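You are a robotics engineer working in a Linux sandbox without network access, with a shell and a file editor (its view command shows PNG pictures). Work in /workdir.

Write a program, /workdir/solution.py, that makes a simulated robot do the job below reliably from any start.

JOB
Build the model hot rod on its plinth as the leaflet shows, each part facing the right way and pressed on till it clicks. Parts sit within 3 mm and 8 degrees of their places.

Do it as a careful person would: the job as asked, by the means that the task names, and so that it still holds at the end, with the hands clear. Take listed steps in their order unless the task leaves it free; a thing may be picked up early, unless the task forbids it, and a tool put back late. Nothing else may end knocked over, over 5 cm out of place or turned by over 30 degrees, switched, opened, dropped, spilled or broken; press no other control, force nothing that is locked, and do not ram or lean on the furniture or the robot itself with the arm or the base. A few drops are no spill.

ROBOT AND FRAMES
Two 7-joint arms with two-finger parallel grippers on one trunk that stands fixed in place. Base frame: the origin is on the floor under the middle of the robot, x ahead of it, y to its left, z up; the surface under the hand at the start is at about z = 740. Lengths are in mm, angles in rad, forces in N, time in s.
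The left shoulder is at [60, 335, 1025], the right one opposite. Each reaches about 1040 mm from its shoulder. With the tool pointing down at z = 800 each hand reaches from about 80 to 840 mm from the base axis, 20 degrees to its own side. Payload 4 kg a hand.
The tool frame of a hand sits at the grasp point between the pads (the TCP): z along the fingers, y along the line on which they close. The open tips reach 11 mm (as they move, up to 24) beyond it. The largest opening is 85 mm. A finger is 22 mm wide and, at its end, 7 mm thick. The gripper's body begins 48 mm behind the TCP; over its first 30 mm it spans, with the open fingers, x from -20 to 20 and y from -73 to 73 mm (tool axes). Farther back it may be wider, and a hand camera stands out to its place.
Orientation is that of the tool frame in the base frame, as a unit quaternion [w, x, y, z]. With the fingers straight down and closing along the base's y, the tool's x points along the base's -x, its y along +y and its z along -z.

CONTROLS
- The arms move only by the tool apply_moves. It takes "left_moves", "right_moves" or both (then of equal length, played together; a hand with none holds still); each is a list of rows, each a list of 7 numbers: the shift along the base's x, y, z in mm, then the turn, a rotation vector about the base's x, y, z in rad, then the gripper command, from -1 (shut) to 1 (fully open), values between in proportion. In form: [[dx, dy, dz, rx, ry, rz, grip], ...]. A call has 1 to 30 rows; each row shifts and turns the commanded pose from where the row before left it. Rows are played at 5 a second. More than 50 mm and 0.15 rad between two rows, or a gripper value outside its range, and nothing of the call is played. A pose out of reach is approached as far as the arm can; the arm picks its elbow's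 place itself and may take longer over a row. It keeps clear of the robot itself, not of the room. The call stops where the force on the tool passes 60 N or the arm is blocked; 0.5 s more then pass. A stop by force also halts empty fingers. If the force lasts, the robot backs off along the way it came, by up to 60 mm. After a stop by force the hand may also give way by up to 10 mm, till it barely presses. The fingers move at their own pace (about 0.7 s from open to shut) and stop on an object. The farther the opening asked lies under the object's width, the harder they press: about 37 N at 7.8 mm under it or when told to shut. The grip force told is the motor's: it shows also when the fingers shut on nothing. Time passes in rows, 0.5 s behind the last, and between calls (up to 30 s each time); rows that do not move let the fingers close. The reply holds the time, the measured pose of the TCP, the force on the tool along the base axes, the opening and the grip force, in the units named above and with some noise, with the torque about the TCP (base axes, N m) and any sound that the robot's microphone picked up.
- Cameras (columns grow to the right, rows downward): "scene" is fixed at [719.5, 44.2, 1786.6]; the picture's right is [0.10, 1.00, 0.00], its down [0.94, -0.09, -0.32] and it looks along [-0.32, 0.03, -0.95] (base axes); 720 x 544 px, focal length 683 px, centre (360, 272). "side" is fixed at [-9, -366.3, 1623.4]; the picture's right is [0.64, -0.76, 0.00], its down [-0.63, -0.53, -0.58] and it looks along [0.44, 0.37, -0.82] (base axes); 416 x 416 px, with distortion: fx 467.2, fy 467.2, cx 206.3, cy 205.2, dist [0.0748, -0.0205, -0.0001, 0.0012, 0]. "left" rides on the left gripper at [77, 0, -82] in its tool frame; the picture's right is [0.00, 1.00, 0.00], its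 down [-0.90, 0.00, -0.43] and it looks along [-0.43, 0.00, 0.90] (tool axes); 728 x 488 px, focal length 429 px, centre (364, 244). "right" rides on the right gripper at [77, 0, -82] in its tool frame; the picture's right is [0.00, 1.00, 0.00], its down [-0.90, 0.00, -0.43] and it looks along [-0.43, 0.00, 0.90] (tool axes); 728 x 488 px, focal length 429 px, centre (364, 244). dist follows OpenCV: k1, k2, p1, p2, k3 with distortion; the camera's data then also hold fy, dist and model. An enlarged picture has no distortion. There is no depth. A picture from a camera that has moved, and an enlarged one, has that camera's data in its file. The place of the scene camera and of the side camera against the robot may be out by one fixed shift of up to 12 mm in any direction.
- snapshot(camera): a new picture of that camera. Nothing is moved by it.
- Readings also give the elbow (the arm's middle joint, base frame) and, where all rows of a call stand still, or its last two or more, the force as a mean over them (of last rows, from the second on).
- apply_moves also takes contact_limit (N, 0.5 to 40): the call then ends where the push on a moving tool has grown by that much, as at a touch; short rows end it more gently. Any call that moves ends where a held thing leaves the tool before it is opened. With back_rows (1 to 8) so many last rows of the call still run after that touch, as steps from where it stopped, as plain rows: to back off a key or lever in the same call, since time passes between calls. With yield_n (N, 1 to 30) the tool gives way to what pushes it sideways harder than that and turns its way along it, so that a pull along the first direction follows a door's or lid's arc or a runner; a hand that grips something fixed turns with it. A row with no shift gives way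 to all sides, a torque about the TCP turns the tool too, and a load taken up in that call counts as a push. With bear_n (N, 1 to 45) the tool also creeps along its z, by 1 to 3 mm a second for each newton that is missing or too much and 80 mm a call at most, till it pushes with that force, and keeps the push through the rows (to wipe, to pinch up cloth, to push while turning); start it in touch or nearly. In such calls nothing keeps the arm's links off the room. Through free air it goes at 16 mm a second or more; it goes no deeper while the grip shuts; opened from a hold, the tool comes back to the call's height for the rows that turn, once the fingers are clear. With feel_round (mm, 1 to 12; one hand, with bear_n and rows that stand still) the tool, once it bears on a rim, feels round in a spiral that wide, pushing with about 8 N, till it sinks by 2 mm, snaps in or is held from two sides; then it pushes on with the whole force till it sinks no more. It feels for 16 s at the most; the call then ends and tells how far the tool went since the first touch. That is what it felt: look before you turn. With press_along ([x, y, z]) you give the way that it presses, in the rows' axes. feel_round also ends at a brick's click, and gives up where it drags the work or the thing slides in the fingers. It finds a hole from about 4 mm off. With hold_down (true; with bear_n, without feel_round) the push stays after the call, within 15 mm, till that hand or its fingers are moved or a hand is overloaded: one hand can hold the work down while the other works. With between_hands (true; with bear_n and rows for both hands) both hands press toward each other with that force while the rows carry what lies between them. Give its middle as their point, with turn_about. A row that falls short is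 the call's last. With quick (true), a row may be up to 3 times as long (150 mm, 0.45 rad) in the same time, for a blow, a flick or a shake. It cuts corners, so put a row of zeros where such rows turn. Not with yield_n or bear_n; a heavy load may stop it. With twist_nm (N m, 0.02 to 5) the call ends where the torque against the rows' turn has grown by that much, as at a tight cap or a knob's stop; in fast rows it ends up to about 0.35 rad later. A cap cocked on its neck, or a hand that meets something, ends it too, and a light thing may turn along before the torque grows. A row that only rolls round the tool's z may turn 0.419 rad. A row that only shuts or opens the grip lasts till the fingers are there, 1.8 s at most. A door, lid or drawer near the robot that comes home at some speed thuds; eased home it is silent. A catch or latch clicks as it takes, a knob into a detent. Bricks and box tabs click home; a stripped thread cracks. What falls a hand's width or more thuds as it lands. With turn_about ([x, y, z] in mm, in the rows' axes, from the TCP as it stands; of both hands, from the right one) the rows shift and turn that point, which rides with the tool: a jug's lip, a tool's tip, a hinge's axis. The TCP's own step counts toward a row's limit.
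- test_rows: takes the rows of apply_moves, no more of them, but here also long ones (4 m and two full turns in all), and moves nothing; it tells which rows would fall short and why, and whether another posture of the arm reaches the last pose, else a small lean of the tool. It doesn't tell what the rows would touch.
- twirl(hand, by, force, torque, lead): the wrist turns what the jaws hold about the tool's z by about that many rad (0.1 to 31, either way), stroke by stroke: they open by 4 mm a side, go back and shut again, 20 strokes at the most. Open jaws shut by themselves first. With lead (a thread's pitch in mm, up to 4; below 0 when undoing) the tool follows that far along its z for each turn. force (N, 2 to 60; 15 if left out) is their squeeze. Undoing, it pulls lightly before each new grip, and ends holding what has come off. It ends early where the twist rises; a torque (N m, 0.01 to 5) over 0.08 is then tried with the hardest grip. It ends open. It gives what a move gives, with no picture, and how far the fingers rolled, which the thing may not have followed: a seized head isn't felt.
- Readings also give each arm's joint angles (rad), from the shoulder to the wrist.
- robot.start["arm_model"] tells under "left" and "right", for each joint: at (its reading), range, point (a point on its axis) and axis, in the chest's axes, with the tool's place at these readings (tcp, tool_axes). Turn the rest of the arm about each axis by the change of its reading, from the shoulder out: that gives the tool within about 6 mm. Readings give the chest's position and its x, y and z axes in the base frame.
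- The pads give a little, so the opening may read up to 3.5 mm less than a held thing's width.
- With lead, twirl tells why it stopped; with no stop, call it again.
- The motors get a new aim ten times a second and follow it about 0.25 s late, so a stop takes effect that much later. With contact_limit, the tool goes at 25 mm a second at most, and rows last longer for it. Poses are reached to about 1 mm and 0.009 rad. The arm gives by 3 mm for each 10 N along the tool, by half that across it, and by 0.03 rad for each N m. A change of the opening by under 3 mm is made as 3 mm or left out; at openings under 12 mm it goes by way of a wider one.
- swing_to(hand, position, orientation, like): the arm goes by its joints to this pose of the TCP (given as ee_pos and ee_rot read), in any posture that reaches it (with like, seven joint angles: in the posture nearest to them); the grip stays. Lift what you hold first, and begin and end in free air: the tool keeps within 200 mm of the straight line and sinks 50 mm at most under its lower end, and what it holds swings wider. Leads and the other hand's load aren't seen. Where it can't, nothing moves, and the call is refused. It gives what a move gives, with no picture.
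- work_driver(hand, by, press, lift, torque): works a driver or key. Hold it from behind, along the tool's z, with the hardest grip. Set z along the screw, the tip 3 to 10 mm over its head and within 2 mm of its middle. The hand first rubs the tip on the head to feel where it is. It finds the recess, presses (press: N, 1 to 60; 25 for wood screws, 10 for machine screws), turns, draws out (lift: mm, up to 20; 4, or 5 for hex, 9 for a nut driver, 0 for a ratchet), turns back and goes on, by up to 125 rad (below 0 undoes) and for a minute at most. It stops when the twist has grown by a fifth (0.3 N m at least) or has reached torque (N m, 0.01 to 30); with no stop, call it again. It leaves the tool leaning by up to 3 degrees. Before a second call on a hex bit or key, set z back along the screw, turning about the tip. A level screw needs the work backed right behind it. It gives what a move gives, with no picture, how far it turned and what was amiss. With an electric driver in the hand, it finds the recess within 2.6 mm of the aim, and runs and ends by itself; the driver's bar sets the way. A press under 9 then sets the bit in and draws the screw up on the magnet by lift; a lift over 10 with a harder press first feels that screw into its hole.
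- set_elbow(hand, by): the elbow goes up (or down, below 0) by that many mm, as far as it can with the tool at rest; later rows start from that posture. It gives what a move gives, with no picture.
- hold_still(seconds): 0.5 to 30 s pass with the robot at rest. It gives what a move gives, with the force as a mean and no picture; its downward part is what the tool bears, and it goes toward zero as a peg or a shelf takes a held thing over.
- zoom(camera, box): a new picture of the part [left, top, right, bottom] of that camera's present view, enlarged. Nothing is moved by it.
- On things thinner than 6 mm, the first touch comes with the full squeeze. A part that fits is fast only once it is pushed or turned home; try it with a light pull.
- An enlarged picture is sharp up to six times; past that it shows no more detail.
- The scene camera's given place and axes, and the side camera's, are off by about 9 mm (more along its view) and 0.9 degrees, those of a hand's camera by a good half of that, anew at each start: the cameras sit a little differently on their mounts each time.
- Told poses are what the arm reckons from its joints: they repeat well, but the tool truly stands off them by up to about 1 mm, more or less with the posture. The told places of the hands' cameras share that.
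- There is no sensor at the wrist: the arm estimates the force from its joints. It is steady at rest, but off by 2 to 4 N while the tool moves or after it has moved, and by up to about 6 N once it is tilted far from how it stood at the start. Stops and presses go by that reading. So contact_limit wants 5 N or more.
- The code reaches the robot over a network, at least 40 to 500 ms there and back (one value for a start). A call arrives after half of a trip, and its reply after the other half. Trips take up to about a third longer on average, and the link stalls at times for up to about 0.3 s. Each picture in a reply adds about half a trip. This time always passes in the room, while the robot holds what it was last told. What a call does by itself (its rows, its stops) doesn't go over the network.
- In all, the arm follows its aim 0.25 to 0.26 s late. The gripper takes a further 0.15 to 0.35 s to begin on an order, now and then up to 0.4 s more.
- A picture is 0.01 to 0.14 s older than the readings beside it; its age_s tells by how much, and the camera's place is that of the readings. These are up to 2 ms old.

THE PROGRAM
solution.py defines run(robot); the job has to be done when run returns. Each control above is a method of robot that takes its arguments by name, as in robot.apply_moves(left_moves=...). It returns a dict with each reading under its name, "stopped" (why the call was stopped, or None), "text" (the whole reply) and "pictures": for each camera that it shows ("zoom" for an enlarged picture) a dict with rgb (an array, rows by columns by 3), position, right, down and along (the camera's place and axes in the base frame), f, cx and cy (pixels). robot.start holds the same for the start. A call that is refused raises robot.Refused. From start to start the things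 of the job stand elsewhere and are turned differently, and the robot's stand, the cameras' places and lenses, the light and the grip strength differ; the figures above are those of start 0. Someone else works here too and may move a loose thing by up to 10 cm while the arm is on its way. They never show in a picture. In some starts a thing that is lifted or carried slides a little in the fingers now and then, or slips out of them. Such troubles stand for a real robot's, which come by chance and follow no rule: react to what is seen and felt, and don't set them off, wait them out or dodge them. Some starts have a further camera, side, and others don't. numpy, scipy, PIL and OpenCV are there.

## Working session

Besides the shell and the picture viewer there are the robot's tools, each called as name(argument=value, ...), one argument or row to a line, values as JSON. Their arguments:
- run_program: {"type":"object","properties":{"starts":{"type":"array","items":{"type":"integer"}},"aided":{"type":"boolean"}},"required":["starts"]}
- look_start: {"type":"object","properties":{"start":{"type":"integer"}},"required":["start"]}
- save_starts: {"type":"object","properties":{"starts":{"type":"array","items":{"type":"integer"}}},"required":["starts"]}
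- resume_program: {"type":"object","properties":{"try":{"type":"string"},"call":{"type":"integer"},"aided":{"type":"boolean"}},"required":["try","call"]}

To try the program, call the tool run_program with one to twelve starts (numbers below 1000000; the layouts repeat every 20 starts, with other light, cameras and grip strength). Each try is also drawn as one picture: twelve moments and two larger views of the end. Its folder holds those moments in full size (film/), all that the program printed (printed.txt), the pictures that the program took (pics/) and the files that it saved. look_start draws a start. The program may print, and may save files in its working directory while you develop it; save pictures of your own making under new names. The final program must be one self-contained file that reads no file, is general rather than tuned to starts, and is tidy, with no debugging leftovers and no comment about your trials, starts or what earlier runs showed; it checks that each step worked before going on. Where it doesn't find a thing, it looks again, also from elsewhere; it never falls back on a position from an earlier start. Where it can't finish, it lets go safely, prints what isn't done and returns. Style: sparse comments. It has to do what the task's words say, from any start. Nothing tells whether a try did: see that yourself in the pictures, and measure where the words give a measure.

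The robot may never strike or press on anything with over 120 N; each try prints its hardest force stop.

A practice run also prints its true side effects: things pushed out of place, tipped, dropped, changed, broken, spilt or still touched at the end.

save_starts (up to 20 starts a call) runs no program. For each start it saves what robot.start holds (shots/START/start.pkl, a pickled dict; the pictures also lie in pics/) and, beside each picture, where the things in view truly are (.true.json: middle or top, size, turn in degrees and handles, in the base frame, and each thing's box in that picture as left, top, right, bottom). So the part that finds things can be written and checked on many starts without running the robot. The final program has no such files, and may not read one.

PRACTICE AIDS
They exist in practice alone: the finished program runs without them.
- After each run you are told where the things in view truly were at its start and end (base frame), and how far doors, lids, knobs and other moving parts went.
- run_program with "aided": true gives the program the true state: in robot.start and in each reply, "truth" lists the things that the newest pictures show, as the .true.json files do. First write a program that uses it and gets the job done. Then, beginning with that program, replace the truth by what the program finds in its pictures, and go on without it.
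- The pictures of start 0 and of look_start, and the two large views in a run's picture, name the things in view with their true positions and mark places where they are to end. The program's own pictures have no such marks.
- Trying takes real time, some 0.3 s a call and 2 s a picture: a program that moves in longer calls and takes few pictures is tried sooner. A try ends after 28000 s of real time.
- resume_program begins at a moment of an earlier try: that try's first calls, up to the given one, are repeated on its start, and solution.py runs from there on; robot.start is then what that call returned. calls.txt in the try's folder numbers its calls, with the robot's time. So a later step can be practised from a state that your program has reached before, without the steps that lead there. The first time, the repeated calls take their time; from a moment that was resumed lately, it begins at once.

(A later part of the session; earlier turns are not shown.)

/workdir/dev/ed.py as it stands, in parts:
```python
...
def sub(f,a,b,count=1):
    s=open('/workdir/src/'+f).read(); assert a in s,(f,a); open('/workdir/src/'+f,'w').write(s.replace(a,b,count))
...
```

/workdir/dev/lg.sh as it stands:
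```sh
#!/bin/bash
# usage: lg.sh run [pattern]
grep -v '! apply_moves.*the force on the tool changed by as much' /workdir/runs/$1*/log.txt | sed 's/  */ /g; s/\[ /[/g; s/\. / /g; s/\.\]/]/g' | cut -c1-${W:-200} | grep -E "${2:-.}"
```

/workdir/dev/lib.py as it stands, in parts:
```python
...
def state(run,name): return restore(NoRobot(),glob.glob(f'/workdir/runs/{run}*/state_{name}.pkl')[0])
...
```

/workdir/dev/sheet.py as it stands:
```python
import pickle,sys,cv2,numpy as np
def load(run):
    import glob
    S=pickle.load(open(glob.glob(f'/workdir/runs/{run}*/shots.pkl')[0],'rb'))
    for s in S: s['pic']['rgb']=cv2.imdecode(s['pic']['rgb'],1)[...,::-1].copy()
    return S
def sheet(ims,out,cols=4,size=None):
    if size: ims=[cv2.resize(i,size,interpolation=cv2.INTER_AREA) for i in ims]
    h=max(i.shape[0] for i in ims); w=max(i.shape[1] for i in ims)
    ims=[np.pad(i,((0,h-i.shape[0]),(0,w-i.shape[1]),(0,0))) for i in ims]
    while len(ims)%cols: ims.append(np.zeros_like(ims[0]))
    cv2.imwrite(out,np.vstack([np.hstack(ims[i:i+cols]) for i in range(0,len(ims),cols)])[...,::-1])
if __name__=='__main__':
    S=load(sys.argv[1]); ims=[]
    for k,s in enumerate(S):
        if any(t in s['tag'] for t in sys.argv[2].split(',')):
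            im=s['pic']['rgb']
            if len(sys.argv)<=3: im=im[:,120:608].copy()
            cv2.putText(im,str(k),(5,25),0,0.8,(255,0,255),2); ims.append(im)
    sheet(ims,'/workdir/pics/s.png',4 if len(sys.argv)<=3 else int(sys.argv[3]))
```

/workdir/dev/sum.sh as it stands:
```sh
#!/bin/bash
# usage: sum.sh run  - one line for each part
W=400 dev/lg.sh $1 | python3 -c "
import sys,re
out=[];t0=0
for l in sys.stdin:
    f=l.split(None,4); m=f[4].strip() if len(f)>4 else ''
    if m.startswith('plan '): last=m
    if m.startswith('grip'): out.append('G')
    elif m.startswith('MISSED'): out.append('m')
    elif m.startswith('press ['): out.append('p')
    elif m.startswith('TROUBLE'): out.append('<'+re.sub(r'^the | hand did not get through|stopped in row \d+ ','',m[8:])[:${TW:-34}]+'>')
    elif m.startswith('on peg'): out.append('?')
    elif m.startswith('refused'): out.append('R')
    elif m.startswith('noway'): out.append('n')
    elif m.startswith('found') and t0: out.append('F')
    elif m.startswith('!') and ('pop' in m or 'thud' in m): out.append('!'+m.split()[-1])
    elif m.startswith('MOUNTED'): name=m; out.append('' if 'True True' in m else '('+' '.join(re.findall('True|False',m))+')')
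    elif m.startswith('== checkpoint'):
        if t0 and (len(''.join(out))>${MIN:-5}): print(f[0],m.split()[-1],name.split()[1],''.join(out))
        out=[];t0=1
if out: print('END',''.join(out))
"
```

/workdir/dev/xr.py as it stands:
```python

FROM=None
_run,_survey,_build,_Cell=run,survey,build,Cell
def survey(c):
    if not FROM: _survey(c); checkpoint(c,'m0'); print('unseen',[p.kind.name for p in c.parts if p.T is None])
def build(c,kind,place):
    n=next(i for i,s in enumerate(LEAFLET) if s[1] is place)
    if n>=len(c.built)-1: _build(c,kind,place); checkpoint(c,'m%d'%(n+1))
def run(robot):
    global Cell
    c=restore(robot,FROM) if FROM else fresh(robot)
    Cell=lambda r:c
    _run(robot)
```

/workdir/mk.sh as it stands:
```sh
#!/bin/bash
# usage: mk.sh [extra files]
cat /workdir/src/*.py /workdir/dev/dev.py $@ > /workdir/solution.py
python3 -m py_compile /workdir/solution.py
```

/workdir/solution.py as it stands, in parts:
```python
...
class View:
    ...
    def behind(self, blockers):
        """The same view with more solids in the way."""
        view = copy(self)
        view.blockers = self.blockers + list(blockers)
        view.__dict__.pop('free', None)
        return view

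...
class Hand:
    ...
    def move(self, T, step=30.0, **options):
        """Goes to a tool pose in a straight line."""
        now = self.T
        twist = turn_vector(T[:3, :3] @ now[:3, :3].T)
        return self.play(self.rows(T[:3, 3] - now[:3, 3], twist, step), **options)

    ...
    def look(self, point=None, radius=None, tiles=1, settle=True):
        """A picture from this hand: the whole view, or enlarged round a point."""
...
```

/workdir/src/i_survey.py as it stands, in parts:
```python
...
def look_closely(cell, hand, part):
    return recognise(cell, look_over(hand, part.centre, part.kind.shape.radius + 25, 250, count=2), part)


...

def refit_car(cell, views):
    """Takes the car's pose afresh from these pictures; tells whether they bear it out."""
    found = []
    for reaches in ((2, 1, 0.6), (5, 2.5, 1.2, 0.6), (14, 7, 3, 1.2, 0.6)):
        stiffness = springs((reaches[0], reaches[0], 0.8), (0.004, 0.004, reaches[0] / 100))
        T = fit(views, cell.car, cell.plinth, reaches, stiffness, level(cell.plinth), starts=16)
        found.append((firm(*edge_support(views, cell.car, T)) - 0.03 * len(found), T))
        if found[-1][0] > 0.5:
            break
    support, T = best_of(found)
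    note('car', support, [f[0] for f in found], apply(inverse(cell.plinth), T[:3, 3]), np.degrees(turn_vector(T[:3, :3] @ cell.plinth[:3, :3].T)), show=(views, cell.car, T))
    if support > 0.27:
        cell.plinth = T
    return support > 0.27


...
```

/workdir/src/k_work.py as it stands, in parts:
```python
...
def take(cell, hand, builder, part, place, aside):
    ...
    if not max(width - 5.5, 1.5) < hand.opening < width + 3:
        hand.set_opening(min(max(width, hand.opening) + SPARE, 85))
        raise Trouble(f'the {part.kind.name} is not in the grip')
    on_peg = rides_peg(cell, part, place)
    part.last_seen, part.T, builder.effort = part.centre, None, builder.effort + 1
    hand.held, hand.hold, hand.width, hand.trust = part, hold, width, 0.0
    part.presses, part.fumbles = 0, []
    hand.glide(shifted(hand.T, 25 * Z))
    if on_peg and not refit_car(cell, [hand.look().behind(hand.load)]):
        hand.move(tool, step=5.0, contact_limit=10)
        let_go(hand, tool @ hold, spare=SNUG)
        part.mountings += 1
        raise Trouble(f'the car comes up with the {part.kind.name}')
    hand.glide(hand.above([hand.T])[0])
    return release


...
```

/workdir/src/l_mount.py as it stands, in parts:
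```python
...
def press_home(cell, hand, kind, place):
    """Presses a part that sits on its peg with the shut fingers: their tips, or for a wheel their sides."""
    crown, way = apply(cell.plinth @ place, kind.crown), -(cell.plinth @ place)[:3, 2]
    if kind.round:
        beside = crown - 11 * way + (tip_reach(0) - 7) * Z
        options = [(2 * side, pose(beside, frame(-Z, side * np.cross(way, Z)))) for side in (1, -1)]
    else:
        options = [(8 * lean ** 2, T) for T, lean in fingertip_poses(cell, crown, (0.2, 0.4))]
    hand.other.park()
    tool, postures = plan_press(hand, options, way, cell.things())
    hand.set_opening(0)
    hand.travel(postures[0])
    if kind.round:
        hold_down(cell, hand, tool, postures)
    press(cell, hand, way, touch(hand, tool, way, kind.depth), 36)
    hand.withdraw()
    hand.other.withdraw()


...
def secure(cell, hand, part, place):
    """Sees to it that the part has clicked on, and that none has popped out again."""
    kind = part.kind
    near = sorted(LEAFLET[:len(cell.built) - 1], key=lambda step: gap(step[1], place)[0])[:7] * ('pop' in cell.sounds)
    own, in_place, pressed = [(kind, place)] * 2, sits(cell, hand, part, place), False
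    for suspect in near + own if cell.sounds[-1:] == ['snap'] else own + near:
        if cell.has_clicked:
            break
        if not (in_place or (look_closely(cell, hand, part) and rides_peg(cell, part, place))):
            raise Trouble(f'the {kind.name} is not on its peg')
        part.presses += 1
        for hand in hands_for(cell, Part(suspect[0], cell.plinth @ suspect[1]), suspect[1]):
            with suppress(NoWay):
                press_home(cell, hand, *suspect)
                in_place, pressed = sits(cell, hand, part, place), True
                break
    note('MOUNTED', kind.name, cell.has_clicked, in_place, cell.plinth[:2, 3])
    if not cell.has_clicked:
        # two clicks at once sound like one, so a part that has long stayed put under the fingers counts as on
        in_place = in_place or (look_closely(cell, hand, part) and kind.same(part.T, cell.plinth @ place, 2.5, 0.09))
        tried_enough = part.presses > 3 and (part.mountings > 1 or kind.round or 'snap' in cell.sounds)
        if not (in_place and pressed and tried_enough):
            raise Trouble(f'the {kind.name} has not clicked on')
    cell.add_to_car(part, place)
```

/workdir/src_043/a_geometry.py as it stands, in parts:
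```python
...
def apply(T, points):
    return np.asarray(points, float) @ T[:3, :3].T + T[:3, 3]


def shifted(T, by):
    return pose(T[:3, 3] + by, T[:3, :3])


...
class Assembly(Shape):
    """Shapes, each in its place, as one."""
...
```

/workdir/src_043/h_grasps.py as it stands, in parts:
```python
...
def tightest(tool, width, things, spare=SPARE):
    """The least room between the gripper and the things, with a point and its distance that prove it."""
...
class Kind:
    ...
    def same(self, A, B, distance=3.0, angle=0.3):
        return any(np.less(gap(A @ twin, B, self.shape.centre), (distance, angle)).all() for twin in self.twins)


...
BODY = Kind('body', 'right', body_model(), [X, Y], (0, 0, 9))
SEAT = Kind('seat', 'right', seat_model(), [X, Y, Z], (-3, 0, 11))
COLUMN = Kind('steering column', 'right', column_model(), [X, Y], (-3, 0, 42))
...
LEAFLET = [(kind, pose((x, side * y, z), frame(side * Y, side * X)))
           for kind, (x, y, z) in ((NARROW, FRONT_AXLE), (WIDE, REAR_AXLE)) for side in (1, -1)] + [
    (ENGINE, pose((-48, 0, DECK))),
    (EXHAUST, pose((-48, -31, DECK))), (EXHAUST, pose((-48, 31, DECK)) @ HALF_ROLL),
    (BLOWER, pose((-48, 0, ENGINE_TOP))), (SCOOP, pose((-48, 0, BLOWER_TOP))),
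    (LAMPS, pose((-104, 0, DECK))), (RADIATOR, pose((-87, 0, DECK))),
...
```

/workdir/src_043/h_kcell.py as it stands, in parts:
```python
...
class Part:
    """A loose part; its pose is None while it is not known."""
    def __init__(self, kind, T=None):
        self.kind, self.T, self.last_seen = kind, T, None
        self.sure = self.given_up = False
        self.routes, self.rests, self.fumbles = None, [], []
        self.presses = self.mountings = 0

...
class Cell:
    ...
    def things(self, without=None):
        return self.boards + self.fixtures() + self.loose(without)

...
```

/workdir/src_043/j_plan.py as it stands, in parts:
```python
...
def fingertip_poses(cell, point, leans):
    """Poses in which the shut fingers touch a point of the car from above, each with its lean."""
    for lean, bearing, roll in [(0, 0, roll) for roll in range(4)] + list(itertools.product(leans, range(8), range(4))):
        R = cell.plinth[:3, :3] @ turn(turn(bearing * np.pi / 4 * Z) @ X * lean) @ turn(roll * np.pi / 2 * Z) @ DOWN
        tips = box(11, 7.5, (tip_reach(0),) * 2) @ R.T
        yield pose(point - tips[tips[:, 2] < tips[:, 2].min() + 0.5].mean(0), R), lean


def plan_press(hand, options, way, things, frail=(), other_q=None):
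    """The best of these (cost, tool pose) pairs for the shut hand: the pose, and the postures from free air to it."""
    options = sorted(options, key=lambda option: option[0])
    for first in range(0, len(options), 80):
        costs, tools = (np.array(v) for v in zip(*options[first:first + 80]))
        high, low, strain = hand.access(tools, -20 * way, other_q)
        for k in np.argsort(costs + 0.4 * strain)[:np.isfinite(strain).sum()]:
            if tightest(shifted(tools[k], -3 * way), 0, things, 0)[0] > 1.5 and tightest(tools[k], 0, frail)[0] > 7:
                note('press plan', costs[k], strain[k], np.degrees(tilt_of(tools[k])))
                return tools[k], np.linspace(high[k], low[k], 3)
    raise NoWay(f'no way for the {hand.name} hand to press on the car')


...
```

```bash
cd /workdir; cat > /tmp/pr.py <<'EOF'
import sys; sys.path.insert(0,'/workdir/dev')
from lib import *
import lib
def note(*a,show=None): pass
lib.note=note
for run in sys.argv[1:]:
    out=[]
    for n in range(5,19):
        if not glob.glob(f'/workdir/runs/{run}*/state_m{n}.pkl'): continue
        c=state(run,f'm{n}'); kind,place=LEAFLET[n-1]
        c.built.pop(); c.car=Assembly(c.built); c.parts.insert(0,Part(kind,c.plinth@place))
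        crown, way = apply(c.plinth @ place, kind.crown), -(c.plinth @ place)[:3, 2]
        options = [(8 * lean ** 2, T) for T, lean in fingertip_poses(c, crown, (0.2, 0.4))]
        free=[tightest(shifted(T,-3*way),0,c.things(),0)[0] for _,T in options]
        out.append(f'{kind.name[:6]} {sum(f>1.5 for f in free)} ({max(free):.1f})')
    print(run,out)
EOF
python3 /tmp/pr.py 043_start409
```

```text
043_start409 ['engine 68 (2.9)', 'exhaus 68 (3.4)', 'exhaus 68 (3.4)', 'blower 68 (3.3)', 'air sc 68 (4.9)', 'headla 24 (3.5)', 'radiat 68 (2.4)', 'body 42 (3.5)', 'steeri 68 (2.9)', 'seat 0 (0.7)', 'seat 0 (1.1)', 'windsc 68 (2.8)', 'tank 68 (3.4)', 'roll b 68 (2.5)']
```

```bash
cd /workdir; cat src/d_gripper.py | sed -n 1,51p; cat > /tmp/pr2.py <<'EOF'
import sys; sys.path.insert(0,'/workdir/dev')
from lib import *
run='043_start409'
for n,m in ((14,14),(15,15),(14,15),(14,16),(15,16),(14,18),(15,18)):
    c=state(run,f'm{m}'); kind,place=LEAFLET[n-1]; out=[]
    for x in (-3,-4.5,-6,-7.5):
        crown, way = apply(c.plinth @ place, (x,0,11)), -(c.plinth @ place)[:3, 2]
        options = [(lean, T) for T, lean in fingertip_poses(c, crown, (0.1,0.2, 0.4))]
        free=np.array([tightest(shifted(T,-3*way),0,c.things(),0)[0] for _,T in options]); k=free.argmax()
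        out.append(f'x{x}: {sum(free>1.5)} {sum(free>0.8)} ({max(free):.1f} lean {options[k][0]})')
    print(n,m,out)
EOF
python3 /tmp/pr2.py; grep -n "def tightest" -A22 src/h_grasps.py
```

```text
# ---------------------------------------------------------------- the gripper

DOWN = np.diag([-1.0, 1.0, -1.0])
CAMERA = pose((76.6, 0, -82.0), frame((-np.sin(0.4451), 0, np.cos(0.4451)), (-1, 0, 0)))


def tip_reach(opening):
    """How far beyond the TCP the finger tips stand at this opening."""
    return np.sqrt(57.5 ** 2 - (opening / 2 - 5.7) ** 2) - 33.0


def link(a, b, half_width, radius):
    return np.vstack([rod((-half_width, *p), (half_width, *p), radius, 8) for p in (a, b)])


@lru_cache(None)
def gripper(opening):
    """The hand as a solid in its tool frame; the two pads come first."""
    y, tip = opening / 2, tip_reach(opening)
    swing = 0.8 * (1 - opening / 85)
    knuckle, joint = (y + 7.5, tip - 44.5), (y + 25.5, tip - 51)
    crank = (30.6 + 31.7 * np.cos(swing - 0.117), -83.5 + 31.7 * np.sin(swing - 0.117))
    finger = [box(11, (y, y + 7.5), (tip - 37.5, tip)),
              box(7.5, (y + 7, y + 13), (tip - 38, tip - 5)),
              link(knuckle, joint, 13.5, 6.5),
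              link(knuckle, (13.2, -77.5), 17, 6.5),
              link(joint, crank, 16, 6.5),
              link(crank, (30.6, -83.5), 7, 8)]
    body = [np.vstack([box(15, 22, (-49, -48)), box(20, 43, (-102, -78))]),
            lathe((0, 0, 0), Z, [(-100, 39), (-180, 39), (-215, 47), (-300, 47)], 12),
            box((-57, -30), 19, (-123, -83)),
            np.vstack([box((64, 99), 18, (-118, -83)), box((35, 36), 6, (-130, -116))]),
            box((30, 77), 47, (-172, -133))]
    return Solid([piece * [1, side, 1] for piece in finger for side in (1, -1)] + body)


@lru_cache(None)
def fingers(opening):
    """What the hand's own camera can see of it."""
    return Solid(gripper(opening).pieces[:13])


def hand_spheres(opening):
    """Rows of x, y, z and radius that cover the hand."""
    y, tip = opening / 2, tip_reach(opening)
    sides = [(0, y + 6, tip - 9, 15), (0, y + 7, tip - 28, 16), (0, y + 16, tip - 48, 23),
             (0, 52, -74, 29), (55, 24, -152, 35)]
    return np.array([(x, s * y, z, r) for x, y, z, r in sides for s in (1, -1)] + [
        (0, 0, -72, 33), (0, 0, -120, 44), (0, 0, -170, 46), (-42, 0, -103, 30), (81, 0, -100, 29)])
14 14 ['x-3: 0 0 (0.7 lean 0.1)', 'x-4.5: 0 0 (0.5 lean 0.1)', 'x-6: 0 0 (-0.8 lean 0)', 'x-7.5: 0 0 (-1.8 lean 0.2)']
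15 15 ['x-3: 2 4 (2.1 lean 0.1)', 'x-4.5: 10 10 (2.2 lean 0.1)', 'x-6: 14 16 (3.4 lean 0.2)', 'x-7.5: 14 16 (3.4 lean 0.4)']
14 15 ['x-3: 0 0 (0.7 lean 0.1)', 'x-4.5: 0 0 (0.5 lean 0.1)', 'x-6: 0 0 (-0.8 lean 0)', 'x-7.5: 0 0 (-1.8 lean 0.2)']
14 16 ['x-3: 0 0 (0.7 lean 0.1)', 'x-4.5: 0 0 (0.5 lean 0.1)', 'x-6: 0 0 (-0.8 lean 0)', 'x-7.5: 0 0 (-1.8 lean 0.2)']
15 16 ['x-3: 2 4 (2.1 lean 0.1)', 'x-4.5: 10 10 (2.2 lean 0.1)', 'x-6: 14 16 (3.4 lean 0.2)', 'x-7.5: 14 16 (3.4 lean 0.4)']
14 18 ['x-3: 0 0 (0.7 lean 0.1)', 'x-4.5: 0 0 (0.5 lean 0.1)', 'x-6: 0 0 (-0.8 lean 0)', 'x-7.5: 0 0 (-1.8 lean 0.2)']
15 18 ['x-3: 2 4 (2.1 lean 0.1)', 'x-4.5: 10 10 (2.2 lean 0.1)', 'x-6: 14 16 (3.4 lean 0.2)', 'x-7.5: 14 16 (3.4 lean 0.4)']
54:def tightest(tool, width, things, spare=SPARE):
55-    """The least room between the gripper and the things, with a point and its distance that prove it."""
56-    solid, points = swept_hand(round(width), spare)
57-    points = apply(tool, points)
58-    found = (ROOMY, np.zeros(3), ROOMY)
59-    for shape, T in things:
60-        local = apply(inverse(T), points)
61-        near = np.flatnonzero(((local > shape.low - ROOMY) & (local < shape.high + ROOMY)).all(1))
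62-        if not len(near):
63-            continue
64-        apart = shape.distance(local[near])
65-        if shape in (MAT, RACK):
66-            apart = np.where(apart > 0, 3 * apart + 1.3, apart)
67-        if apart.min() < found[0]:
68-            found = (apart.min(), points[near[apart.argmin()]], max(apart.min(), 0))
69-        if shape not in (MAT, RACK) and apart.min() < found[0] + 4:
70-            theirs = apply(T, shape.edge_points)
71-            apart = solid.distance(apply(inverse(tool), theirs))
72-            if apart.min() < found[0]:
73-                found = (apart.min(), theirs[apart.argmin()], 0)
74-    return found
75-
76-
```

```bash
cd /workdir; cat > /tmp/pr2.py <<'EOF'
import sys; sys.path.insert(0,'/workdir/dev')
from lib import *
run='043_start409'
for n,m in ((14,14),(14,15),(15,15),(14,18)):
    c=state(run,f'm{m}'); kind,place=LEAFLET[n-1]
    for y in (0,3,-3,5):
      out=[]
      for x in (-2.5,-3.6,-5,-6.6):
        crown, way = apply(c.plinth @ place, (x,y,11)), -(c.plinth @ place)[:3, 2]
        options = [(lean, T) for T, lean in fingertip_poses(c, crown, (0.2, 0.4))]
        free=np.array([tightest(shifted(T,-3*way),0,c.things(),0)[0] for _,T in options]); k=free.argmax()
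        out.append(f'x{x}: {sum(free>1.5)} {sum(free>1)} ({max(free):.1f} lean {options[k][0]})')
      print(n,m,'y',y,out)
EOF
python3 /tmp/pr2.py
```

```text
14 14 y 0 ['x-2.5: 0 0 (0.2 lean 0.2)', 'x-3.6: 0 4 (1.3 lean 0.4)', 'x-5: 0 0 (-0.0 lean 0)', 'x-6.6: 0 0 (-1.4 lean 0)']
14 14 y 3 ['x-2.5: 0 0 (0.2 lean 0)', 'x-3.6: 0 10 (1.3 lean 0)', 'x-5: 0 0 (-0.0 lean 0)', 'x-6.6: 0 0 (-1.4 lean 0.2)']
14 14 y -3 ['x-2.5: 0 0 (0.2 lean 0.2)', 'x-3.6: 0 4 (1.3 lean 0.2)', 'x-5: 0 0 (-0.0 lean 0.2)', 'x-6.6: 0 0 (-1.6 lean 0.2)']
14 14 y 5 ['x-2.5: 0 0 (0.2 lean 0)', 'x-3.6: 0 10 (1.3 lean 0)', 'x-5: 0 0 (0.2 lean 0.2)', 'x-6.6: 0 0 (-1.1 lean 0.2)']
14 15 y 0 ['x-2.5: 0 0 (0.2 lean 0.2)', 'x-3.6: 0 4 (1.3 lean 0.4)', 'x-5: 0 0 (-0.0 lean 0)', 'x-6.6: 0 0 (-1.4 lean 0)']
14 15 y 3 ['x-2.5: 0 0 (0.2 lean 0)', 'x-3.6: 0 10 (1.3 lean 0)', 'x-5: 0 0 (-0.0 lean 0)', 'x-6.6: 0 0 (-1.4 lean 0.2)']
14 15 y -3 ['x-2.5: 0 0 (0.2 lean 0.2)', 'x-3.6: 0 4 (1.3 lean 0.2)', 'x-5: 0 0 (-0.0 lean 0.2)', 'x-6.6: 0 0 (-1.6 lean 0.2)']
14 15 y 5 ['x-2.5: 0 0 (0.2 lean 0)', 'x-3.6: 0 10 (1.3 lean 0)', 'x-5: 0 0 (0.2 lean 0.2)', 'x-6.6: 0 0 (-1.1 lean 0.2)']
15 15 y 0 ['x-2.5: 2 2 (1.5 lean 0.4)', 'x-3.6: 0 6 (1.3 lean 0.2)', 'x-5: 6 6 (2.7 lean 0.2)', 'x-6.6: 10 10 (3.4 lean 0.4)']
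15 15 y 3 ['x-2.5: 4 6 (2.6 lean 0.4)', 'x-3.6: 4 8 (2.6 lean 0.4)', 'x-5: 4 6 (2.7 lean 0.2)', 'x-6.6: 9 12 (2.8 lean 0.2)']
15 15 y -3 ['x-2.5: 4 6 (1.7 lean 0.4)', 'x-3.6: 2 16 (1.7 lean 0.4)', 'x-5: 14 18 (2.7 lean 0)', 'x-6.6: 14 22 (3.1 lean 0)']
15 15 y 5 ['x-2.5: 4 4 (1.7 lean 0.2)', 'x-3.6: 4 6 (2.7 lean 0.2)', 'x-5: 4 6 (1.9 lean 0.2)', 'x-6.6: 5 12 (2.3 lean 0.2)']
14 18 y 0 ['x-2.5: 0 0 (0.2 lean 0.2)', 'x-3.6: 0 4 (1.3 lean 0.4)', 'x-5: 0 0 (-0.0 lean 0)', 'x-6.6: 0 0 (-1.4 lean 0)']
14 18 y 3 ['x-2.5: 0 0 (0.2 lean 0)', 'x-3.6: 0 10 (1.3 lean 0)', 'x-5: 0 0 (-0.0 lean 0)', 'x-6.6: 0 0 (-1.4 lean 0.2)']
14 18 y -3 ['x-2.5: 0 0 (0.2 lean 0.2)', 'x-3.6: 0 4 (1.3 lean 0.2)', 'x-5: 0 0 (-0.0 lean 0.2)', 'x-6.6: 0 0 (-1.6 lean 0.2)']
14 18 y 5 ['x-2.5: 0 0 (0.2 lean 0)', 'x-3.6: 0 10 (1.3 lean 0)', 'x-5: 0 0 (0.2 lean 0.2)', 'x-6.6: 0 0 (-1.1 lean 0.2)']
```

```bash
cd /workdir; cat > /tmp/e.py <<'EOF'
import sys; sys.path.insert(0,'/workdir/dev')
from ed import *
sub('h_grasps.py',"(-3, 0, 11))","(-3.6, 0, 11))")
sub('j_plan.py',"things, 0)[0] > 1.5 and","things, 0)[0] > 1.1 and")
sub('l_mount.py',"""        options = [(8 * lean ** 2, T) for T, lean in fingertip_poses(cell, crown, (0.2, 0.4))]
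""","""        options = [(8 * lean ** 2 + abs(y) / 2, T) for y in (0, 3, -3)
                   for T, lean in fingertip_poses(cell, crown + y * cell.plinth[:3, 1], (0.2, 0.4))]
""")
sub('i_survey.py','def refit_car(cell, views):','def refit_car(cell, views, least=0.27):')
sub('i_survey.py','''    if support > 0.27:
        cell.plinth = T
    return support > 0.27''','''    if support > least:
        cell.plinth = T
    return support > least''')
sub('k_work.py',"[hand.look().behind(hand.load)]):\n        hand.move(tool, step=5.0","[hand.look().behind(hand.load)], least=0.33):\n        hand.move(tool, step=5.0")
sub('k_work.py',"        part.mountings += 1\n        raise","        part.tugs += 1\n        raise")
sub('h_kcell.py',"self.presses = self.mountings = 0","self.presses = self.mountings = self.tugs = 0")
sub('l_mount.py',"""        # two clicks at once sound like one, so a part that has long stayed put under the fingers counts as on
        in_place = in_place or (look_closely(cell, hand, part) and kind.same(part.T, cell.plinth @ place, 2.5, 0.09))
        tried_enough = part.presses > 3 and (part.mountings > 1 or kind.round or 'snap' in cell.sounds)
        if not (in_place and pressed and tried_enough):
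""","""        # two clicks at once sound like one, so a part that stays put under pressing or pulling counts as on
        in_place = in_place or (look_closely(cell, hand, part) and kind.same(part.T, cell.plinth @ place, 2.5, 0.09))
        well_pressed = pressed and part.presses > 3 and (part.mountings > 1 or kind.round or 'snap' in cell.sounds)
        if not (in_place and (well_pressed or part.tugs > 1)):
""")
EOF
python3 /tmp/e.py; cat > /tmp/x_pop.py <<'EOF'
_restore=restore
def restore(robot,path):
    c=_restore(robot,path); kind,place=LEAFLET[len(c.built)-2]
    c.built.pop(); c.car=Assembly(c.built); c.clicks-=1; c.sounds=['pop','snap']
    p=Part(kind,c.plinth@place); p.mountings=1; c.parts.insert(0,p)
    return c
_b2=build
def build(c,kind,place):
    if len(c.built)<=15: _b2(c,kind,place)
EOF
dev/from.sh 043_start409 m15 /tmp/x_pop.py; cp solution.py /tmp/s.py; python3 -m py_compile /tmp/s.py
```

```text
1092 t1857 r1139 v185 == checkpoint m15
/workdir/runs/043_start409/state_m15.pkl
```

resume_program(
  try="043_start409",
  call=1092,
)

```text
start 409: the program ran to its end; ended at 2141 s after 157 calls; force stops 0; side effects: none; picture: runs/045_start409/film.png
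truly, at the start (base frame, mm): chassis plinth middle [427.0, 29.0, 767.0], turned 173.0 degrees; narrow wheel middle [292.0, 332.0, 768.0], turned -94.0 degrees; narrow wheel middle [286.0, 242.0, 768.0], turned -94.0 degrees; wide wheel middle [288.0, -181.0, 773.0], turned -89.0 degrees; wide wheel middle [289.0, -271.0, 773.0], turned -89.0 degrees; engine block middle [379.0, 254.0, 766.0], turned -36.0 degrees; ribbed blower middle [520.0, 333.0, 758.0], turned 11.0 degrees; air scoop middle [535.0, 505.0, 751.0], turned 139.0 degrees; radiator middle [458.0, 324.0, 754.0], turned -32.0 degrees; headlamp bar middle [551.0, 248.0, 754.0], turned 26.0 degrees; exhaust stack middle [494.0, 425.0, 755.0], turned 66.0 degrees; exhaust stack middle [543.0, 415.0, 765.0], turned -90.0 degrees; car body middle [430.0, -155.0, 766.0], turned -90.0 degrees; bucket seat middle [515.0, -260.0, 759.0], turned -143.0 degrees; bucket seat middle [415.0, -278.0, 759.0], turned -169.0 degrees; steering column middle [542.0, -321.0, 758.0], turned -20.0 degrees
truly, at the end (base frame, mm): chassis plinth middle [426.0, 29.0, 767.0], turned 172.0 degrees; narrow wheel middle [519.0, 58.0, 777.0], turned 172.0 degrees; narrow wheel middle [507.0, -25.0, 777.0], turned 172.0 degrees; wide wheel middle [356.0, 83.0, 782.0], turned 172.0 degrees; wide wheel middle [344.0, -5.0, 782.0], turned 172.0 degrees; engine block middle [470.0, 22.0, 806.0], turned 172.0 degrees; ribbed blower middle [478.0, 21.0, 828.0], turned 172.0 degrees; air scoop middle [474.0, 22.0, 842.0], turned 172.0 degrees; radiator middle [512.0, 17.0, 811.0], turned 172.0 degrees; headlamp bar middle [529.0, 14.0, 800.0], turned 172.0 degrees; exhaust stack middle [478.0, 55.0, 805.0], turned -8.0 degrees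; exhaust stack middle [469.0, -11.0, 805.0], turned 172.0 degrees; car body middle [400.0, 32.0, 807.0], turned 172.0 degrees; bucket seat middle [386.0, 47.0, 819.0], turned 172.0 degrees; bucket seat middle [382.0, 22.0, 819.0], turned 173.0 degrees; steering column middle [414.0, 43.0, 819.0], turned 172.0 degrees
The hot rod is built.
```

```bash
cd /workdir; W=150 dev/lg.sh 045_start409 | grep -vE "carry| car " | cut -d' ' -f1,4- | head -48
```

```text
1102 v3 sits seat False 0.93 [-0.4 0.1 0.2][0 0 0]
1104 v3 press plan 0.32 0.38 11.27
1110 v3 fed -0.87 [0.08 -0.26 -0.87] [1.5 -0.1 -1.1]
1120 v3 press [1 5.2 9.4 13.8 18.1 22.3 26.6 30.8 35 39.4] [-6.5 7 38.4] 0.00
1128 v5 sits seat False 0.77 [-0.1 -0.1 0.3][-0 -0 1]
1128 v5 press plan 0.00 0.21 0.06
1134 v5 fed 0.16 [0.81 -0.03 0.16] [1.2 0.9 1.6]
1143 v5 press [7.1 11.1 14.7 18.6 22.6 26.6 30.1 34 37.8] [-5.4 5.7 36.5] 0.00
1151 v7 sits seat False 0.88 [-0.2 -0.2 0.2][-0 -0 1]
1153 v7 press plan -2 1.61 0.00
1158 v7 press plan -2 1.19 0.00
1161 v7 press plan -2 0.51 0.00
1165 v7 press plan -2 2.08 0.00
1168 v7 press plan 4.81 3.70 45.83
1171 v7 press plan 0.00 0.50 0.06
1177 v7 fed -0.41 [0.54 0.15 -0.41] [1.6 0.6 2.7]
1187 v7 press [5.3 8.4 11.7 15.4 18.8 22.7 26.2 29.1 32.4 36.2] [-3.9 -6.4 37.3] 0.00
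1195 v9 sits seat False 0.87 [-0.3 -0 0.1][-0 -0 1]
1197 v9 press plan 0.32 0.76 11.48
1203 v9 fed -0.91 [0.97 -0.11 -0.91] [2.7 0.8 0.3]
1213 v9 press [1.5 4 6.6 10.6 14.7 18.7 25 29 33.2 37.3] [-0.6 8.5 38.5] 0.00
1221 v11 sits seat False 0.96 [-0.4 0.1 0.1][0 0 1]
1221 v11 press plan 0.32 0.21 11.47
1226 v11 fed -1.13 [0.37 -0.11 -1.13] [1.8 0.4 0.3]
1236 v11 press [0.4 3.7 8.1 12.3 15.8 20.5 25.2 28.2 33.6 37.9] [-2.6 7.3 38.5] 0.00
1244 v13 sits seat False 0.96 [-0.4 0.1 0.1][0 0 1]
1244 v13 MOUNTED seat False True [425.3 28 ]
1244 v13 == checkpoint m15
```

```bash
cd /workdir; ./mk.sh dev/xr.py; tail -3 solution.py
```

```text
    c=restore(robot,FROM) if FROM else fresh(robot)
    Cell=lambda r:c
    _run(robot)
```

run_program(
  starts=[428,431,414,415,416,417,418],
)

```text
start 428: the program ran to its end; ended at 2038 s after 1232 calls; force stops 0; side effects: none; picture: runs/046_start428/film.png
truly, at the start (base frame, mm): chassis plinth middle [420.0, 129.0, 767.0], turned -148.0 degrees; narrow wheel middle [303.0, 451.0, 768.0], turned -89.0 degrees; narrow wheel middle [305.0, 361.0, 768.0], turned -89.0 degrees; wide wheel middle [312.0, -74.0, 773.0], turned -89.0 degrees; wide wheel middle [314.0, -164.0, 773.0], turned -89.0 degrees; engine block middle [380.0, 362.0, 766.0], turned 35.0 degrees; ribbed blower middle [586.0, 365.0, 755.0], turned -49.0 degrees; air scoop middle [414.0, 550.0, 751.0], turned -22.0 degrees; radiator middle [475.0, 376.0, 754.0], turned 52.0 degrees; headlamp bar middle [366.0, 427.0, 750.0], turned 179.0 degrees; exhaust stack middle [434.0, 481.0, 755.0], turned 7.0 degrees; exhaust stack middle [543.0, 465.0, 765.0], turned -90.0 degrees; car body middle [430.0, -105.0, 766.0], turned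 -90.0 degrees; bucket seat middle [480.0, -322.0, 751.0], turned 46.0 degrees; bucket seat middle [371.0, -269.0, 759.0], turned -78.0 degrees; steering column middle [423.0, -300.0, 754.0], turned 34.0 degrees
truly, at the end (base frame, mm): chassis plinth middle [422.0, 129.0, 767.0], turned -149.0 degrees; narrow wheel middle [475.0, 211.0, 777.0], turned -149.0 degrees; narrow wheel middle [519.0, 139.0, 777.0], turned -149.0 degrees; wide wheel middle [334.0, 127.0, 782.0], turned -149.0 degrees; wide wheel middle [380.0, 52.0, 782.0], turned -149.0 degrees; engine block middle [460.0, 153.0, 806.0], turned -149.0 degrees; ribbed blower middle [467.0, 157.0, 828.0], turned -149.0 degrees; air scoop middle [464.0, 155.0, 842.0], turned -149.0 degrees; radiator middle [496.0, 175.0, 811.0], turned -148.0 degrees; headlamp bar middle [511.0, 183.0, 800.0], turned -149.0 degrees; exhaust stack middle [446.0, 183.0, 805.0], turned 32.0 degrees; exhaust stack middle [481.0, 125.0, 805.0], turned -149.0 degrees; car body middle [400.0, 116.0, 807.0], turned -149.0 degrees; bucket seat middle [393.0, 97.0, 819.0], turned -149.0 degrees; bucket seat middle [380.0, 118.0, 819.0], turned -149.0 degrees; steering column middle [404.0, 133.0, 819.0], turned -148.0 degrees
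unseen []
The hot rod is built.

start 431: the program ran to its end; ended at 2028 s after 1230 calls; force stops 0; side effects: none; picture: runs/046_start431/film.png
truly, at the start (base frame, mm): chassis plinth middle [470.0, 70.0, 767.0], turned -90.0 degrees; narrow wheel middle [302.0, 369.0, 768.0], turned -98.0 degrees; narrow wheel middle [290.0, 280.0, 768.0], turned -98.0 degrees; wide wheel middle [285.0, -121.0, 773.0], turned -86.0 degrees; wide wheel middle [291.0, -211.0, 773.0], turned -86.0 degrees; engine block middle [399.0, 275.0, 766.0], turned 55.0 degrees; ribbed blower middle [436.0, 394.0, 758.0], turned -83.0 degrees; air scoop middle [427.0, 466.0, 757.0], turned 90.0 degrees; radiator middle [513.0, 324.0, 754.0], turned 38.0 degrees; headlamp bar middle [365.0, 370.0, 746.0], turned -4.0 degrees; exhaust stack middle [490.0, 435.0, 755.0], turned -10.0 degrees; exhaust stack middle [550.0, 414.0, 765.0], turned -92.0 degrees; car body middle [406.0, -238.0, 766.0], turned 7.0 degrees; bucket seat middle [493.0, -350.0, 755.0], turned -126.0 degrees; bucket seat middle [402.0, -322.0, 759.0], turned 108.0 degrees; steering column middle [454.0, -302.0, 758.0], turned -109.0 degrees
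truly, at the end (base frame, mm): chassis plinth middle [472.0, 71.0, 767.0], turned -90.0 degrees; narrow wheel middle [430.0, 159.0, 777.0], turned -90.0 degrees; narrow wheel middle [514.0, 158.0, 777.0], turned -90.0 degrees; wide wheel middle [428.0, -5.0, 782.0], turned -90.0 degrees; wide wheel middle [516.0, -6.0, 782.0], turned -90.0 degrees; engine block middle [472.0, 115.0, 806.0], turned -90.0 degrees; ribbed blower middle [472.0, 123.0, 828.0], turned -90.0 degrees; air scoop middle [472.0, 120.0, 842.0], turned -90.0 degrees; radiator middle [472.0, 158.0, 811.0], turned -90.0 degrees; headlamp bar middle [472.0, 175.0, 800.0], turned -90.0 degrees; exhaust stack middle [438.0, 119.0, 805.0], turned 90.0 degrees; exhaust stack middle [506.0, 119.0, 805.0], turned -90.0 degrees; car body middle [472.0, 45.0, 807.0], turned -90.0 degrees; bucket seat middle [459.0, 29.0, 819.0], turned -90.0 degrees; bucket seat middle [484.0, 29.0, 819.0], turned -90.0 degrees; steering column middle [459.0, 57.0, 819.0], turned -90.0 degrees
unseen []
The hot rod is built.

start 414: the program ran to its end; ended at 2376 s after 1261 calls; force stops 0; side effects: none; picture: runs/046_start414/film.png
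truly, at the start (base frame, mm): chassis plinth middle [425.0, 12.0, 767.0], turned -64.0 degrees; narrow wheel middle [299.0, 374.0, 768.0], turned -90.0 degrees; narrow wheel middle [300.0, 284.0, 768.0], turned -90.0 degrees; wide wheel middle [316.0, -214.0, 773.0], turned -88.0 degrees; wide wheel middle [320.0, -304.0, 773.0], turned -88.0 degrees; engine block middle [437.0, 214.0, 766.0], turned 172.0 degrees; ribbed blower middle [366.0, 347.0, 758.0], turned -30.0 degrees; air scoop middle [413.0, 411.0, 757.0], turned 95.0 degrees; radiator middle [476.0, 300.0, 754.0], turned 102.0 degrees; headlamp bar middle [568.0, 255.0, 750.0], turned -3.0 degrees; exhaust stack middle [485.0, 390.0, 755.0], turned -125.0 degrees; exhaust stack middle [533.0, 369.0, 765.0], turned -93.0 degrees; car body middle [430.0, -205.0, 766.0], turned -90.0 degrees; bucket seat middle [600.0, -391.0, 755.0], turned 97.0 degrees; bucket seat middle [446.0, -392.0, 759.0], turned 1.0 degrees; steering column middle [517.0, -356.0, 758.0], turned 45.0 degrees
truly, at the end (base frame, mm): chassis plinth middle [485.0, 31.0, 767.0], turned -63.0 degrees; narrow wheel middle [407.0, 90.0, 777.0], turned -63.0 degrees; narrow wheel middle [482.0, 129.0, 777.0], turned -63.0 degrees; wide wheel middle [480.0, -57.0, 782.0], turned -63.0 degrees; wide wheel middle [558.0, -16.0, 782.0], turned -63.0 degrees; engine block middle [464.0, 71.0, 806.0], turned -63.0 degrees; ribbed blower middle [460.0, 78.0, 828.0], turned -63.0 degrees; air scoop middle [462.0, 75.0, 842.0], turned -64.0 degrees; radiator middle [445.0, 108.0, 811.0], turned -63.0 degrees; headlamp bar middle [437.0, 124.0, 800.0], turned -63.0 degrees; exhaust stack middle [433.0, 58.0, 805.0], turned 117.0 degrees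; exhaust stack middle [493.0, 89.0, 805.0], turned -62.0 degrees; car body middle [496.0, 8.0, 807.0], turned -63.0 degrees; bucket seat middle [515.0, -1.0, 819.0], turned -63.0 degrees; bucket seat middle [492.0, -12.0, 819.0], turned -62.0 degrees; steering column middle [480.0, 13.0, 819.0], turned -62.0 degrees
unseen []
The hot rod is built.

start 415: the program ran to its end; ended at 2976 s after 1686 calls; force stops 0; side effects: none; picture: runs/046_start415/film.png
truly, at the start (base frame, mm): chassis plinth middle [420.0, 108.0, 767.0], turned 20.0 degrees; narrow wheel middle [303.0, 397.0, 768.0], turned -95.0 degrees; narrow wheel middle [296.0, 308.0, 768.0], turned -95.0 degrees; wide wheel middle [294.0, -58.0, 773.0], turned -94.0 degrees; wide wheel middle [287.0, -148.0, 773.0], turned -94.0 degrees; engine block middle [368.0, 349.0, 766.0], turned 65.0 degrees; ribbed blower middle [408.0, 427.0, 758.0], turned -82.0 degrees; air scoop middle [518.0, 529.0, 752.0], turned -110.0 degrees; radiator middle [451.0, 287.0, 754.0], turned 154.0 degrees; headlamp bar middle [528.0, 323.0, 754.0], turned -102.0 degrees; exhaust stack middle [497.0, 458.0, 755.0], turned 22.0 degrees; exhaust stack middle [343.0, 472.0, 747.0], turned -13.0 degrees; car body middle [424.0, -132.0, 766.0], turned 179.0 degrees; bucket seat middle [443.0, -230.0, 759.0], turned 73.0 degrees; bucket seat middle [487.0, -240.0, 759.0], turned -53.0 degrees; steering column middle [558.0, -254.0, 758.0], turned -2.0 degrees
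truly, at the end (base frame, mm): chassis plinth middle [420.0, 108.0, 767.0], turned 20.0 degrees; narrow wheel middle [352.0, 38.0, 777.0], turned -160.0 degrees; narrow wheel middle [323.0, 117.0, 777.0], turned 20.0 degrees; wide wheel middle [477.0, 175.0, 782.0], turned -160.0 degrees; wide wheel middle [507.0, 92.0, 782.0], turned -160.0 degrees; engine block middle [378.0, 92.0, 806.0], turned 20.0 degrees; ribbed blower middle [371.0, 90.0, 828.0], turned 20.0 degrees; air scoop middle [374.0, 91.0, 842.0], turned 20.0 degrees; radiator middle [339.0, 78.0, 811.0], turned 20.0 degrees; headlamp bar middle [323.0, 72.0, 800.0], turned 20.0 degrees; exhaust stack middle [364.0, 123.0, 805.0], turned 20.0 degrees; exhaust stack middle [387.0, 60.0, 805.0], turned -160.0 degrees; car body middle [445.0, 116.0, 807.0], turned 20.0 degrees; bucket seat middle [464.0, 110.0, 819.0], turned 18.0 degrees; bucket seat middle [456.0, 134.0, 819.0], turned 20.0 degrees; steering column middle [438.0, 100.0, 819.0], turned 20.0 degrees
unseen []
The hot rod is built.

start 416: the program ran to its end; ended at 2457 s after 1326 calls; force stops 0; side effects: none; picture: runs/046_start416/film.png
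truly, at the start (base frame, mm): chassis plinth middle [491.0, 149.0, 767.0], turned -159.0 degrees; narrow wheel middle [365.0, 408.0, 768.0], turned -100.0 degrees; narrow wheel middle [349.0, 319.0, 768.0], turned -100.0 degrees; wide wheel middle [358.0, -146.0, 773.0], turned -90.0 degrees; wide wheel middle [359.0, -236.0, 773.0], turned -90.0 degrees; engine block middle [586.0, 377.0, 766.0], turned 92.0 degrees; ribbed blower middle [600.0, 299.0, 758.0], turned 162.0 degrees; air scoop middle [561.0, 524.0, 757.0], turned -58.0 degrees; radiator middle [518.0, 308.0, 754.0], turned -146.0 degrees; headlamp bar middle [489.0, 432.0, 754.0], turned 170.0 degrees; exhaust stack middle [557.0, 472.0, 755.0], turned -97.0 degrees; exhaust stack middle [387.0, 478.0, 747.0], turned -29.0 degrees; car body middle [499.0, -17.0, 763.0], turned 89.0 degrees; bucket seat middle [496.0, -267.0, 759.0], turned 145.0 degrees; bucket seat middle [584.0, -271.0, 759.0], turned 6.0 degrees; steering column middle [649.0, -283.0, 748.0], turned -91.0 degrees
truly, at the end (base frame, mm): chassis plinth middle [488.0, 147.0, 767.0], turned -160.0 degrees; narrow wheel middle [585.0, 138.0, 777.0], turned 20.0 degrees; narrow wheel middle [556.0, 217.0, 777.0], turned 20.0 degrees; wide wheel middle [401.0, 162.0, 782.0], turned -160.0 degrees; wide wheel middle [432.0, 79.0, 782.0], turned -160.0 degrees; engine block middle [530.0, 162.0, 806.0], turned -160.0 degrees; ribbed blower middle [537.0, 165.0, 828.0], turned -159.0 degrees; air scoop middle [534.0, 164.0, 842.0], turned -159.0 degrees; radiator middle [570.0, 177.0, 811.0], turned -160.0 degrees; headlamp bar middle [586.0, 183.0, 800.0], turned -160.0 degrees; exhaust stack middle [521.0, 195.0, 805.0], turned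 20.0 degrees; exhaust stack middle [545.0, 132.0, 805.0], turned -160.0 degrees; car body middle [463.0, 138.0, 807.0], turned -160.0 degrees; bucket seat middle [453.0, 120.0, 819.0], turned -159.0 degrees; bucket seat middle [444.0, 144.0, 819.0], turned -160.0 degrees; steering column middle [471.0, 154.0, 819.0], turned -160.0 degrees
unseen []
The hot rod is built.

start 417: the program ran to its end; ended at 2442 s after 1332 calls; force stops 0; side effects: none; picture: runs/046_start417/film.png
truly, at the start (base frame, mm): chassis plinth middle [524.0, 24.0, 767.0], turned -17.0 degrees; narrow wheel middle [408.0, 357.0, 768.0], turned -96.0 degrees; narrow wheel middle [400.0, 268.0, 768.0], turned -96.0 degrees; wide wheel middle [412.0, -178.0, 773.0], turned -102.0 degrees; wide wheel middle [393.0, -266.0, 773.0], turned -102.0 degrees; engine block middle [498.0, 212.0, 766.0], turned 1.0 degrees; ribbed blower middle [634.0, 297.0, 758.0], turned 51.0 degrees; air scoop middle [693.0, 435.0, 752.0], turned -175.0 degrees; radiator middle [679.0, 221.0, 753.0], turned 0.0 degrees; headlamp bar middle [590.0, 255.0, 754.0], turned 7.0 degrees; exhaust stack middle [585.0, 356.0, 755.0], turned -175.0 degrees; exhaust stack middle [643.0, 365.0, 765.0], turned -90.0 degrees; car body middle [557.0, -141.0, 765.0], turned -74.0 degrees; bucket seat middle [487.0, -326.0, 759.0], turned -35.0 degrees; bucket seat middle [444.0, -350.0, 755.0], turned -20.0 degrees; steering column middle [643.0, -394.0, 755.0], turned -115.0 degrees
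truly, at the end (base frame, mm): chassis plinth middle [525.0, 23.0, 767.0], turned -17.0 degrees; narrow wheel middle [429.0, 9.0, 777.0], turned -17.0 degrees; narrow wheel middle [453.0, 89.0, 777.0], turned -17.0 degrees; wide wheel middle [585.0, -41.0, 782.0], turned -17.0 degrees; wide wheel middle [611.0, 43.0, 782.0], turned -17.0 degrees; engine block middle [482.0, 36.0, 806.0], turned -17.0 degrees; ribbed blower middle [475.0, 39.0, 828.0], turned -17.0 degrees; air scoop middle [478.0, 37.0, 842.0], turned -17.0 degrees; radiator middle [442.0, 49.0, 811.0], turned -17.0 degrees; headlamp bar middle [426.0, 54.0, 800.0], turned -17.0 degrees; exhaust stack middle [469.0, 5.0, 805.0], turned 163.0 degrees; exhaust stack middle [489.0, 69.0, 805.0], turned -17.0 degrees; car body middle [550.0, 16.0, 807.0], turned -17.0 degrees; bucket seat middle [562.0, -1.0, 819.0], turned -17.0 degrees; bucket seat middle [569.0, 23.0, 819.0], turned -17.0 degrees; steering column middle [534.0, 7.0, 819.0], turned -18.0 degrees
unseen []
The hot rod is built.

start 418: the program ran to its end; ended at 2528 s after 1253 calls; force stops 0; side effects: none; picture: runs/046_start418/film.png
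truly, at the start (base frame, mm): chassis plinth middle [501.0, 79.0, 767.0], turned 19.0 degrees; narrow wheel middle [344.0, 385.0, 768.0], turned -94.0 degrees; narrow wheel middle [337.0, 295.0, 768.0], turned -94.0 degrees; wide wheel middle [355.0, -112.0, 773.0], turned -86.0 degrees; wide wheel middle [361.0, -202.0, 773.0], turned -86.0 degrees; engine block middle [481.0, 312.0, 766.0], turned -46.0 degrees; ribbed blower middle [455.0, 425.0, 758.0], turned -90.0 degrees; air scoop middle [572.0, 542.0, 749.0], turned 63.0 degrees; radiator middle [411.0, 301.0, 751.0], turned -180.0 degrees; headlamp bar middle [538.0, 403.0, 754.0], turned 131.0 degrees; exhaust stack middle [407.0, 444.0, 747.0], turned -179.0 degrees; exhaust stack middle [592.0, 465.0, 765.0], turned -90.0 degrees; car body middle [458.0, -91.0, 766.0], turned -125.0 degrees; bucket seat middle [470.0, -234.0, 759.0], turned -87.0 degrees; bucket seat middle [436.0, -301.0, 757.0], turned 176.0 degrees; steering column middle [625.0, -257.0, 755.0], turned -37.0 degrees
truly, at the end (base frame, mm): chassis plinth middle [501.0, 77.0, 767.0], turned 19.0 degrees; narrow wheel middle [431.0, 9.0, 777.0], turned 19.0 degrees; narrow wheel middle [404.0, 89.0, 777.0], turned 19.0 degrees; wide wheel middle [587.0, 60.0, 782.0], turned 19.0 degrees; wide wheel middle [559.0, 144.0, 782.0], turned 19.0 degrees; engine block middle [459.0, 63.0, 806.0], turned 19.0 degrees; ribbed blower middle [451.0, 60.0, 828.0], turned 19.0 degrees; air scoop middle [455.0, 62.0, 842.0], turned 19.0 degrees; radiator middle [419.0, 49.0, 811.0], turned 19.0 degrees; headlamp bar middle [403.0, 44.0, 800.0], turned 19.0 degrees; exhaust stack middle [467.0, 30.0, 805.0], turned -161.0 degrees; exhaust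 stack middle [445.0, 94.0, 805.0], turned 19.0 degrees; car body middle [526.0, 86.0, 807.0], turned 19.0 degrees; bucket seat middle [545.0, 79.0, 819.0], turned 20.0 degrees; bucket seat middle [537.0, 103.0, 819.0], turned 18.0 degrees; steering column middle [518.0, 70.0, 819.0], turned 18.0 degrees
unseen []
The hot rod is built.
```

```bash
cd /workdir; for s in 428 431 414 415 416 417 418; do echo "-- $s"; dev/sum.sh 046_start$s; done
```

```text
-- 428
-- 431
215 m1 narrow G<no clear way for the left arm>Gp
-- 414
256 m1 narrow G<car has been moved>GRRp
-- 415
200 m1 narrow G<place of the narrow wheel is out o>Gp
339 m2 narrow nG<left arm was stopped: stopped (lef>FGGp
988 m10 headlamp GGGGGGp!pop?p
1345 m13 steering GGmp?<steering column has turned in the >G!thud<right arm was stopped: stopped (ri>FGGp
1681 m18 roll G<right: (right hand): the held thin>FGp
-- 416
1040 m13 steering Gp?p<fingers have no room to put the st>Gp
-- 417
1002 m13 steering G<steering column is not in the grip><steering column is not where it wa>FGGp
-- 418
```

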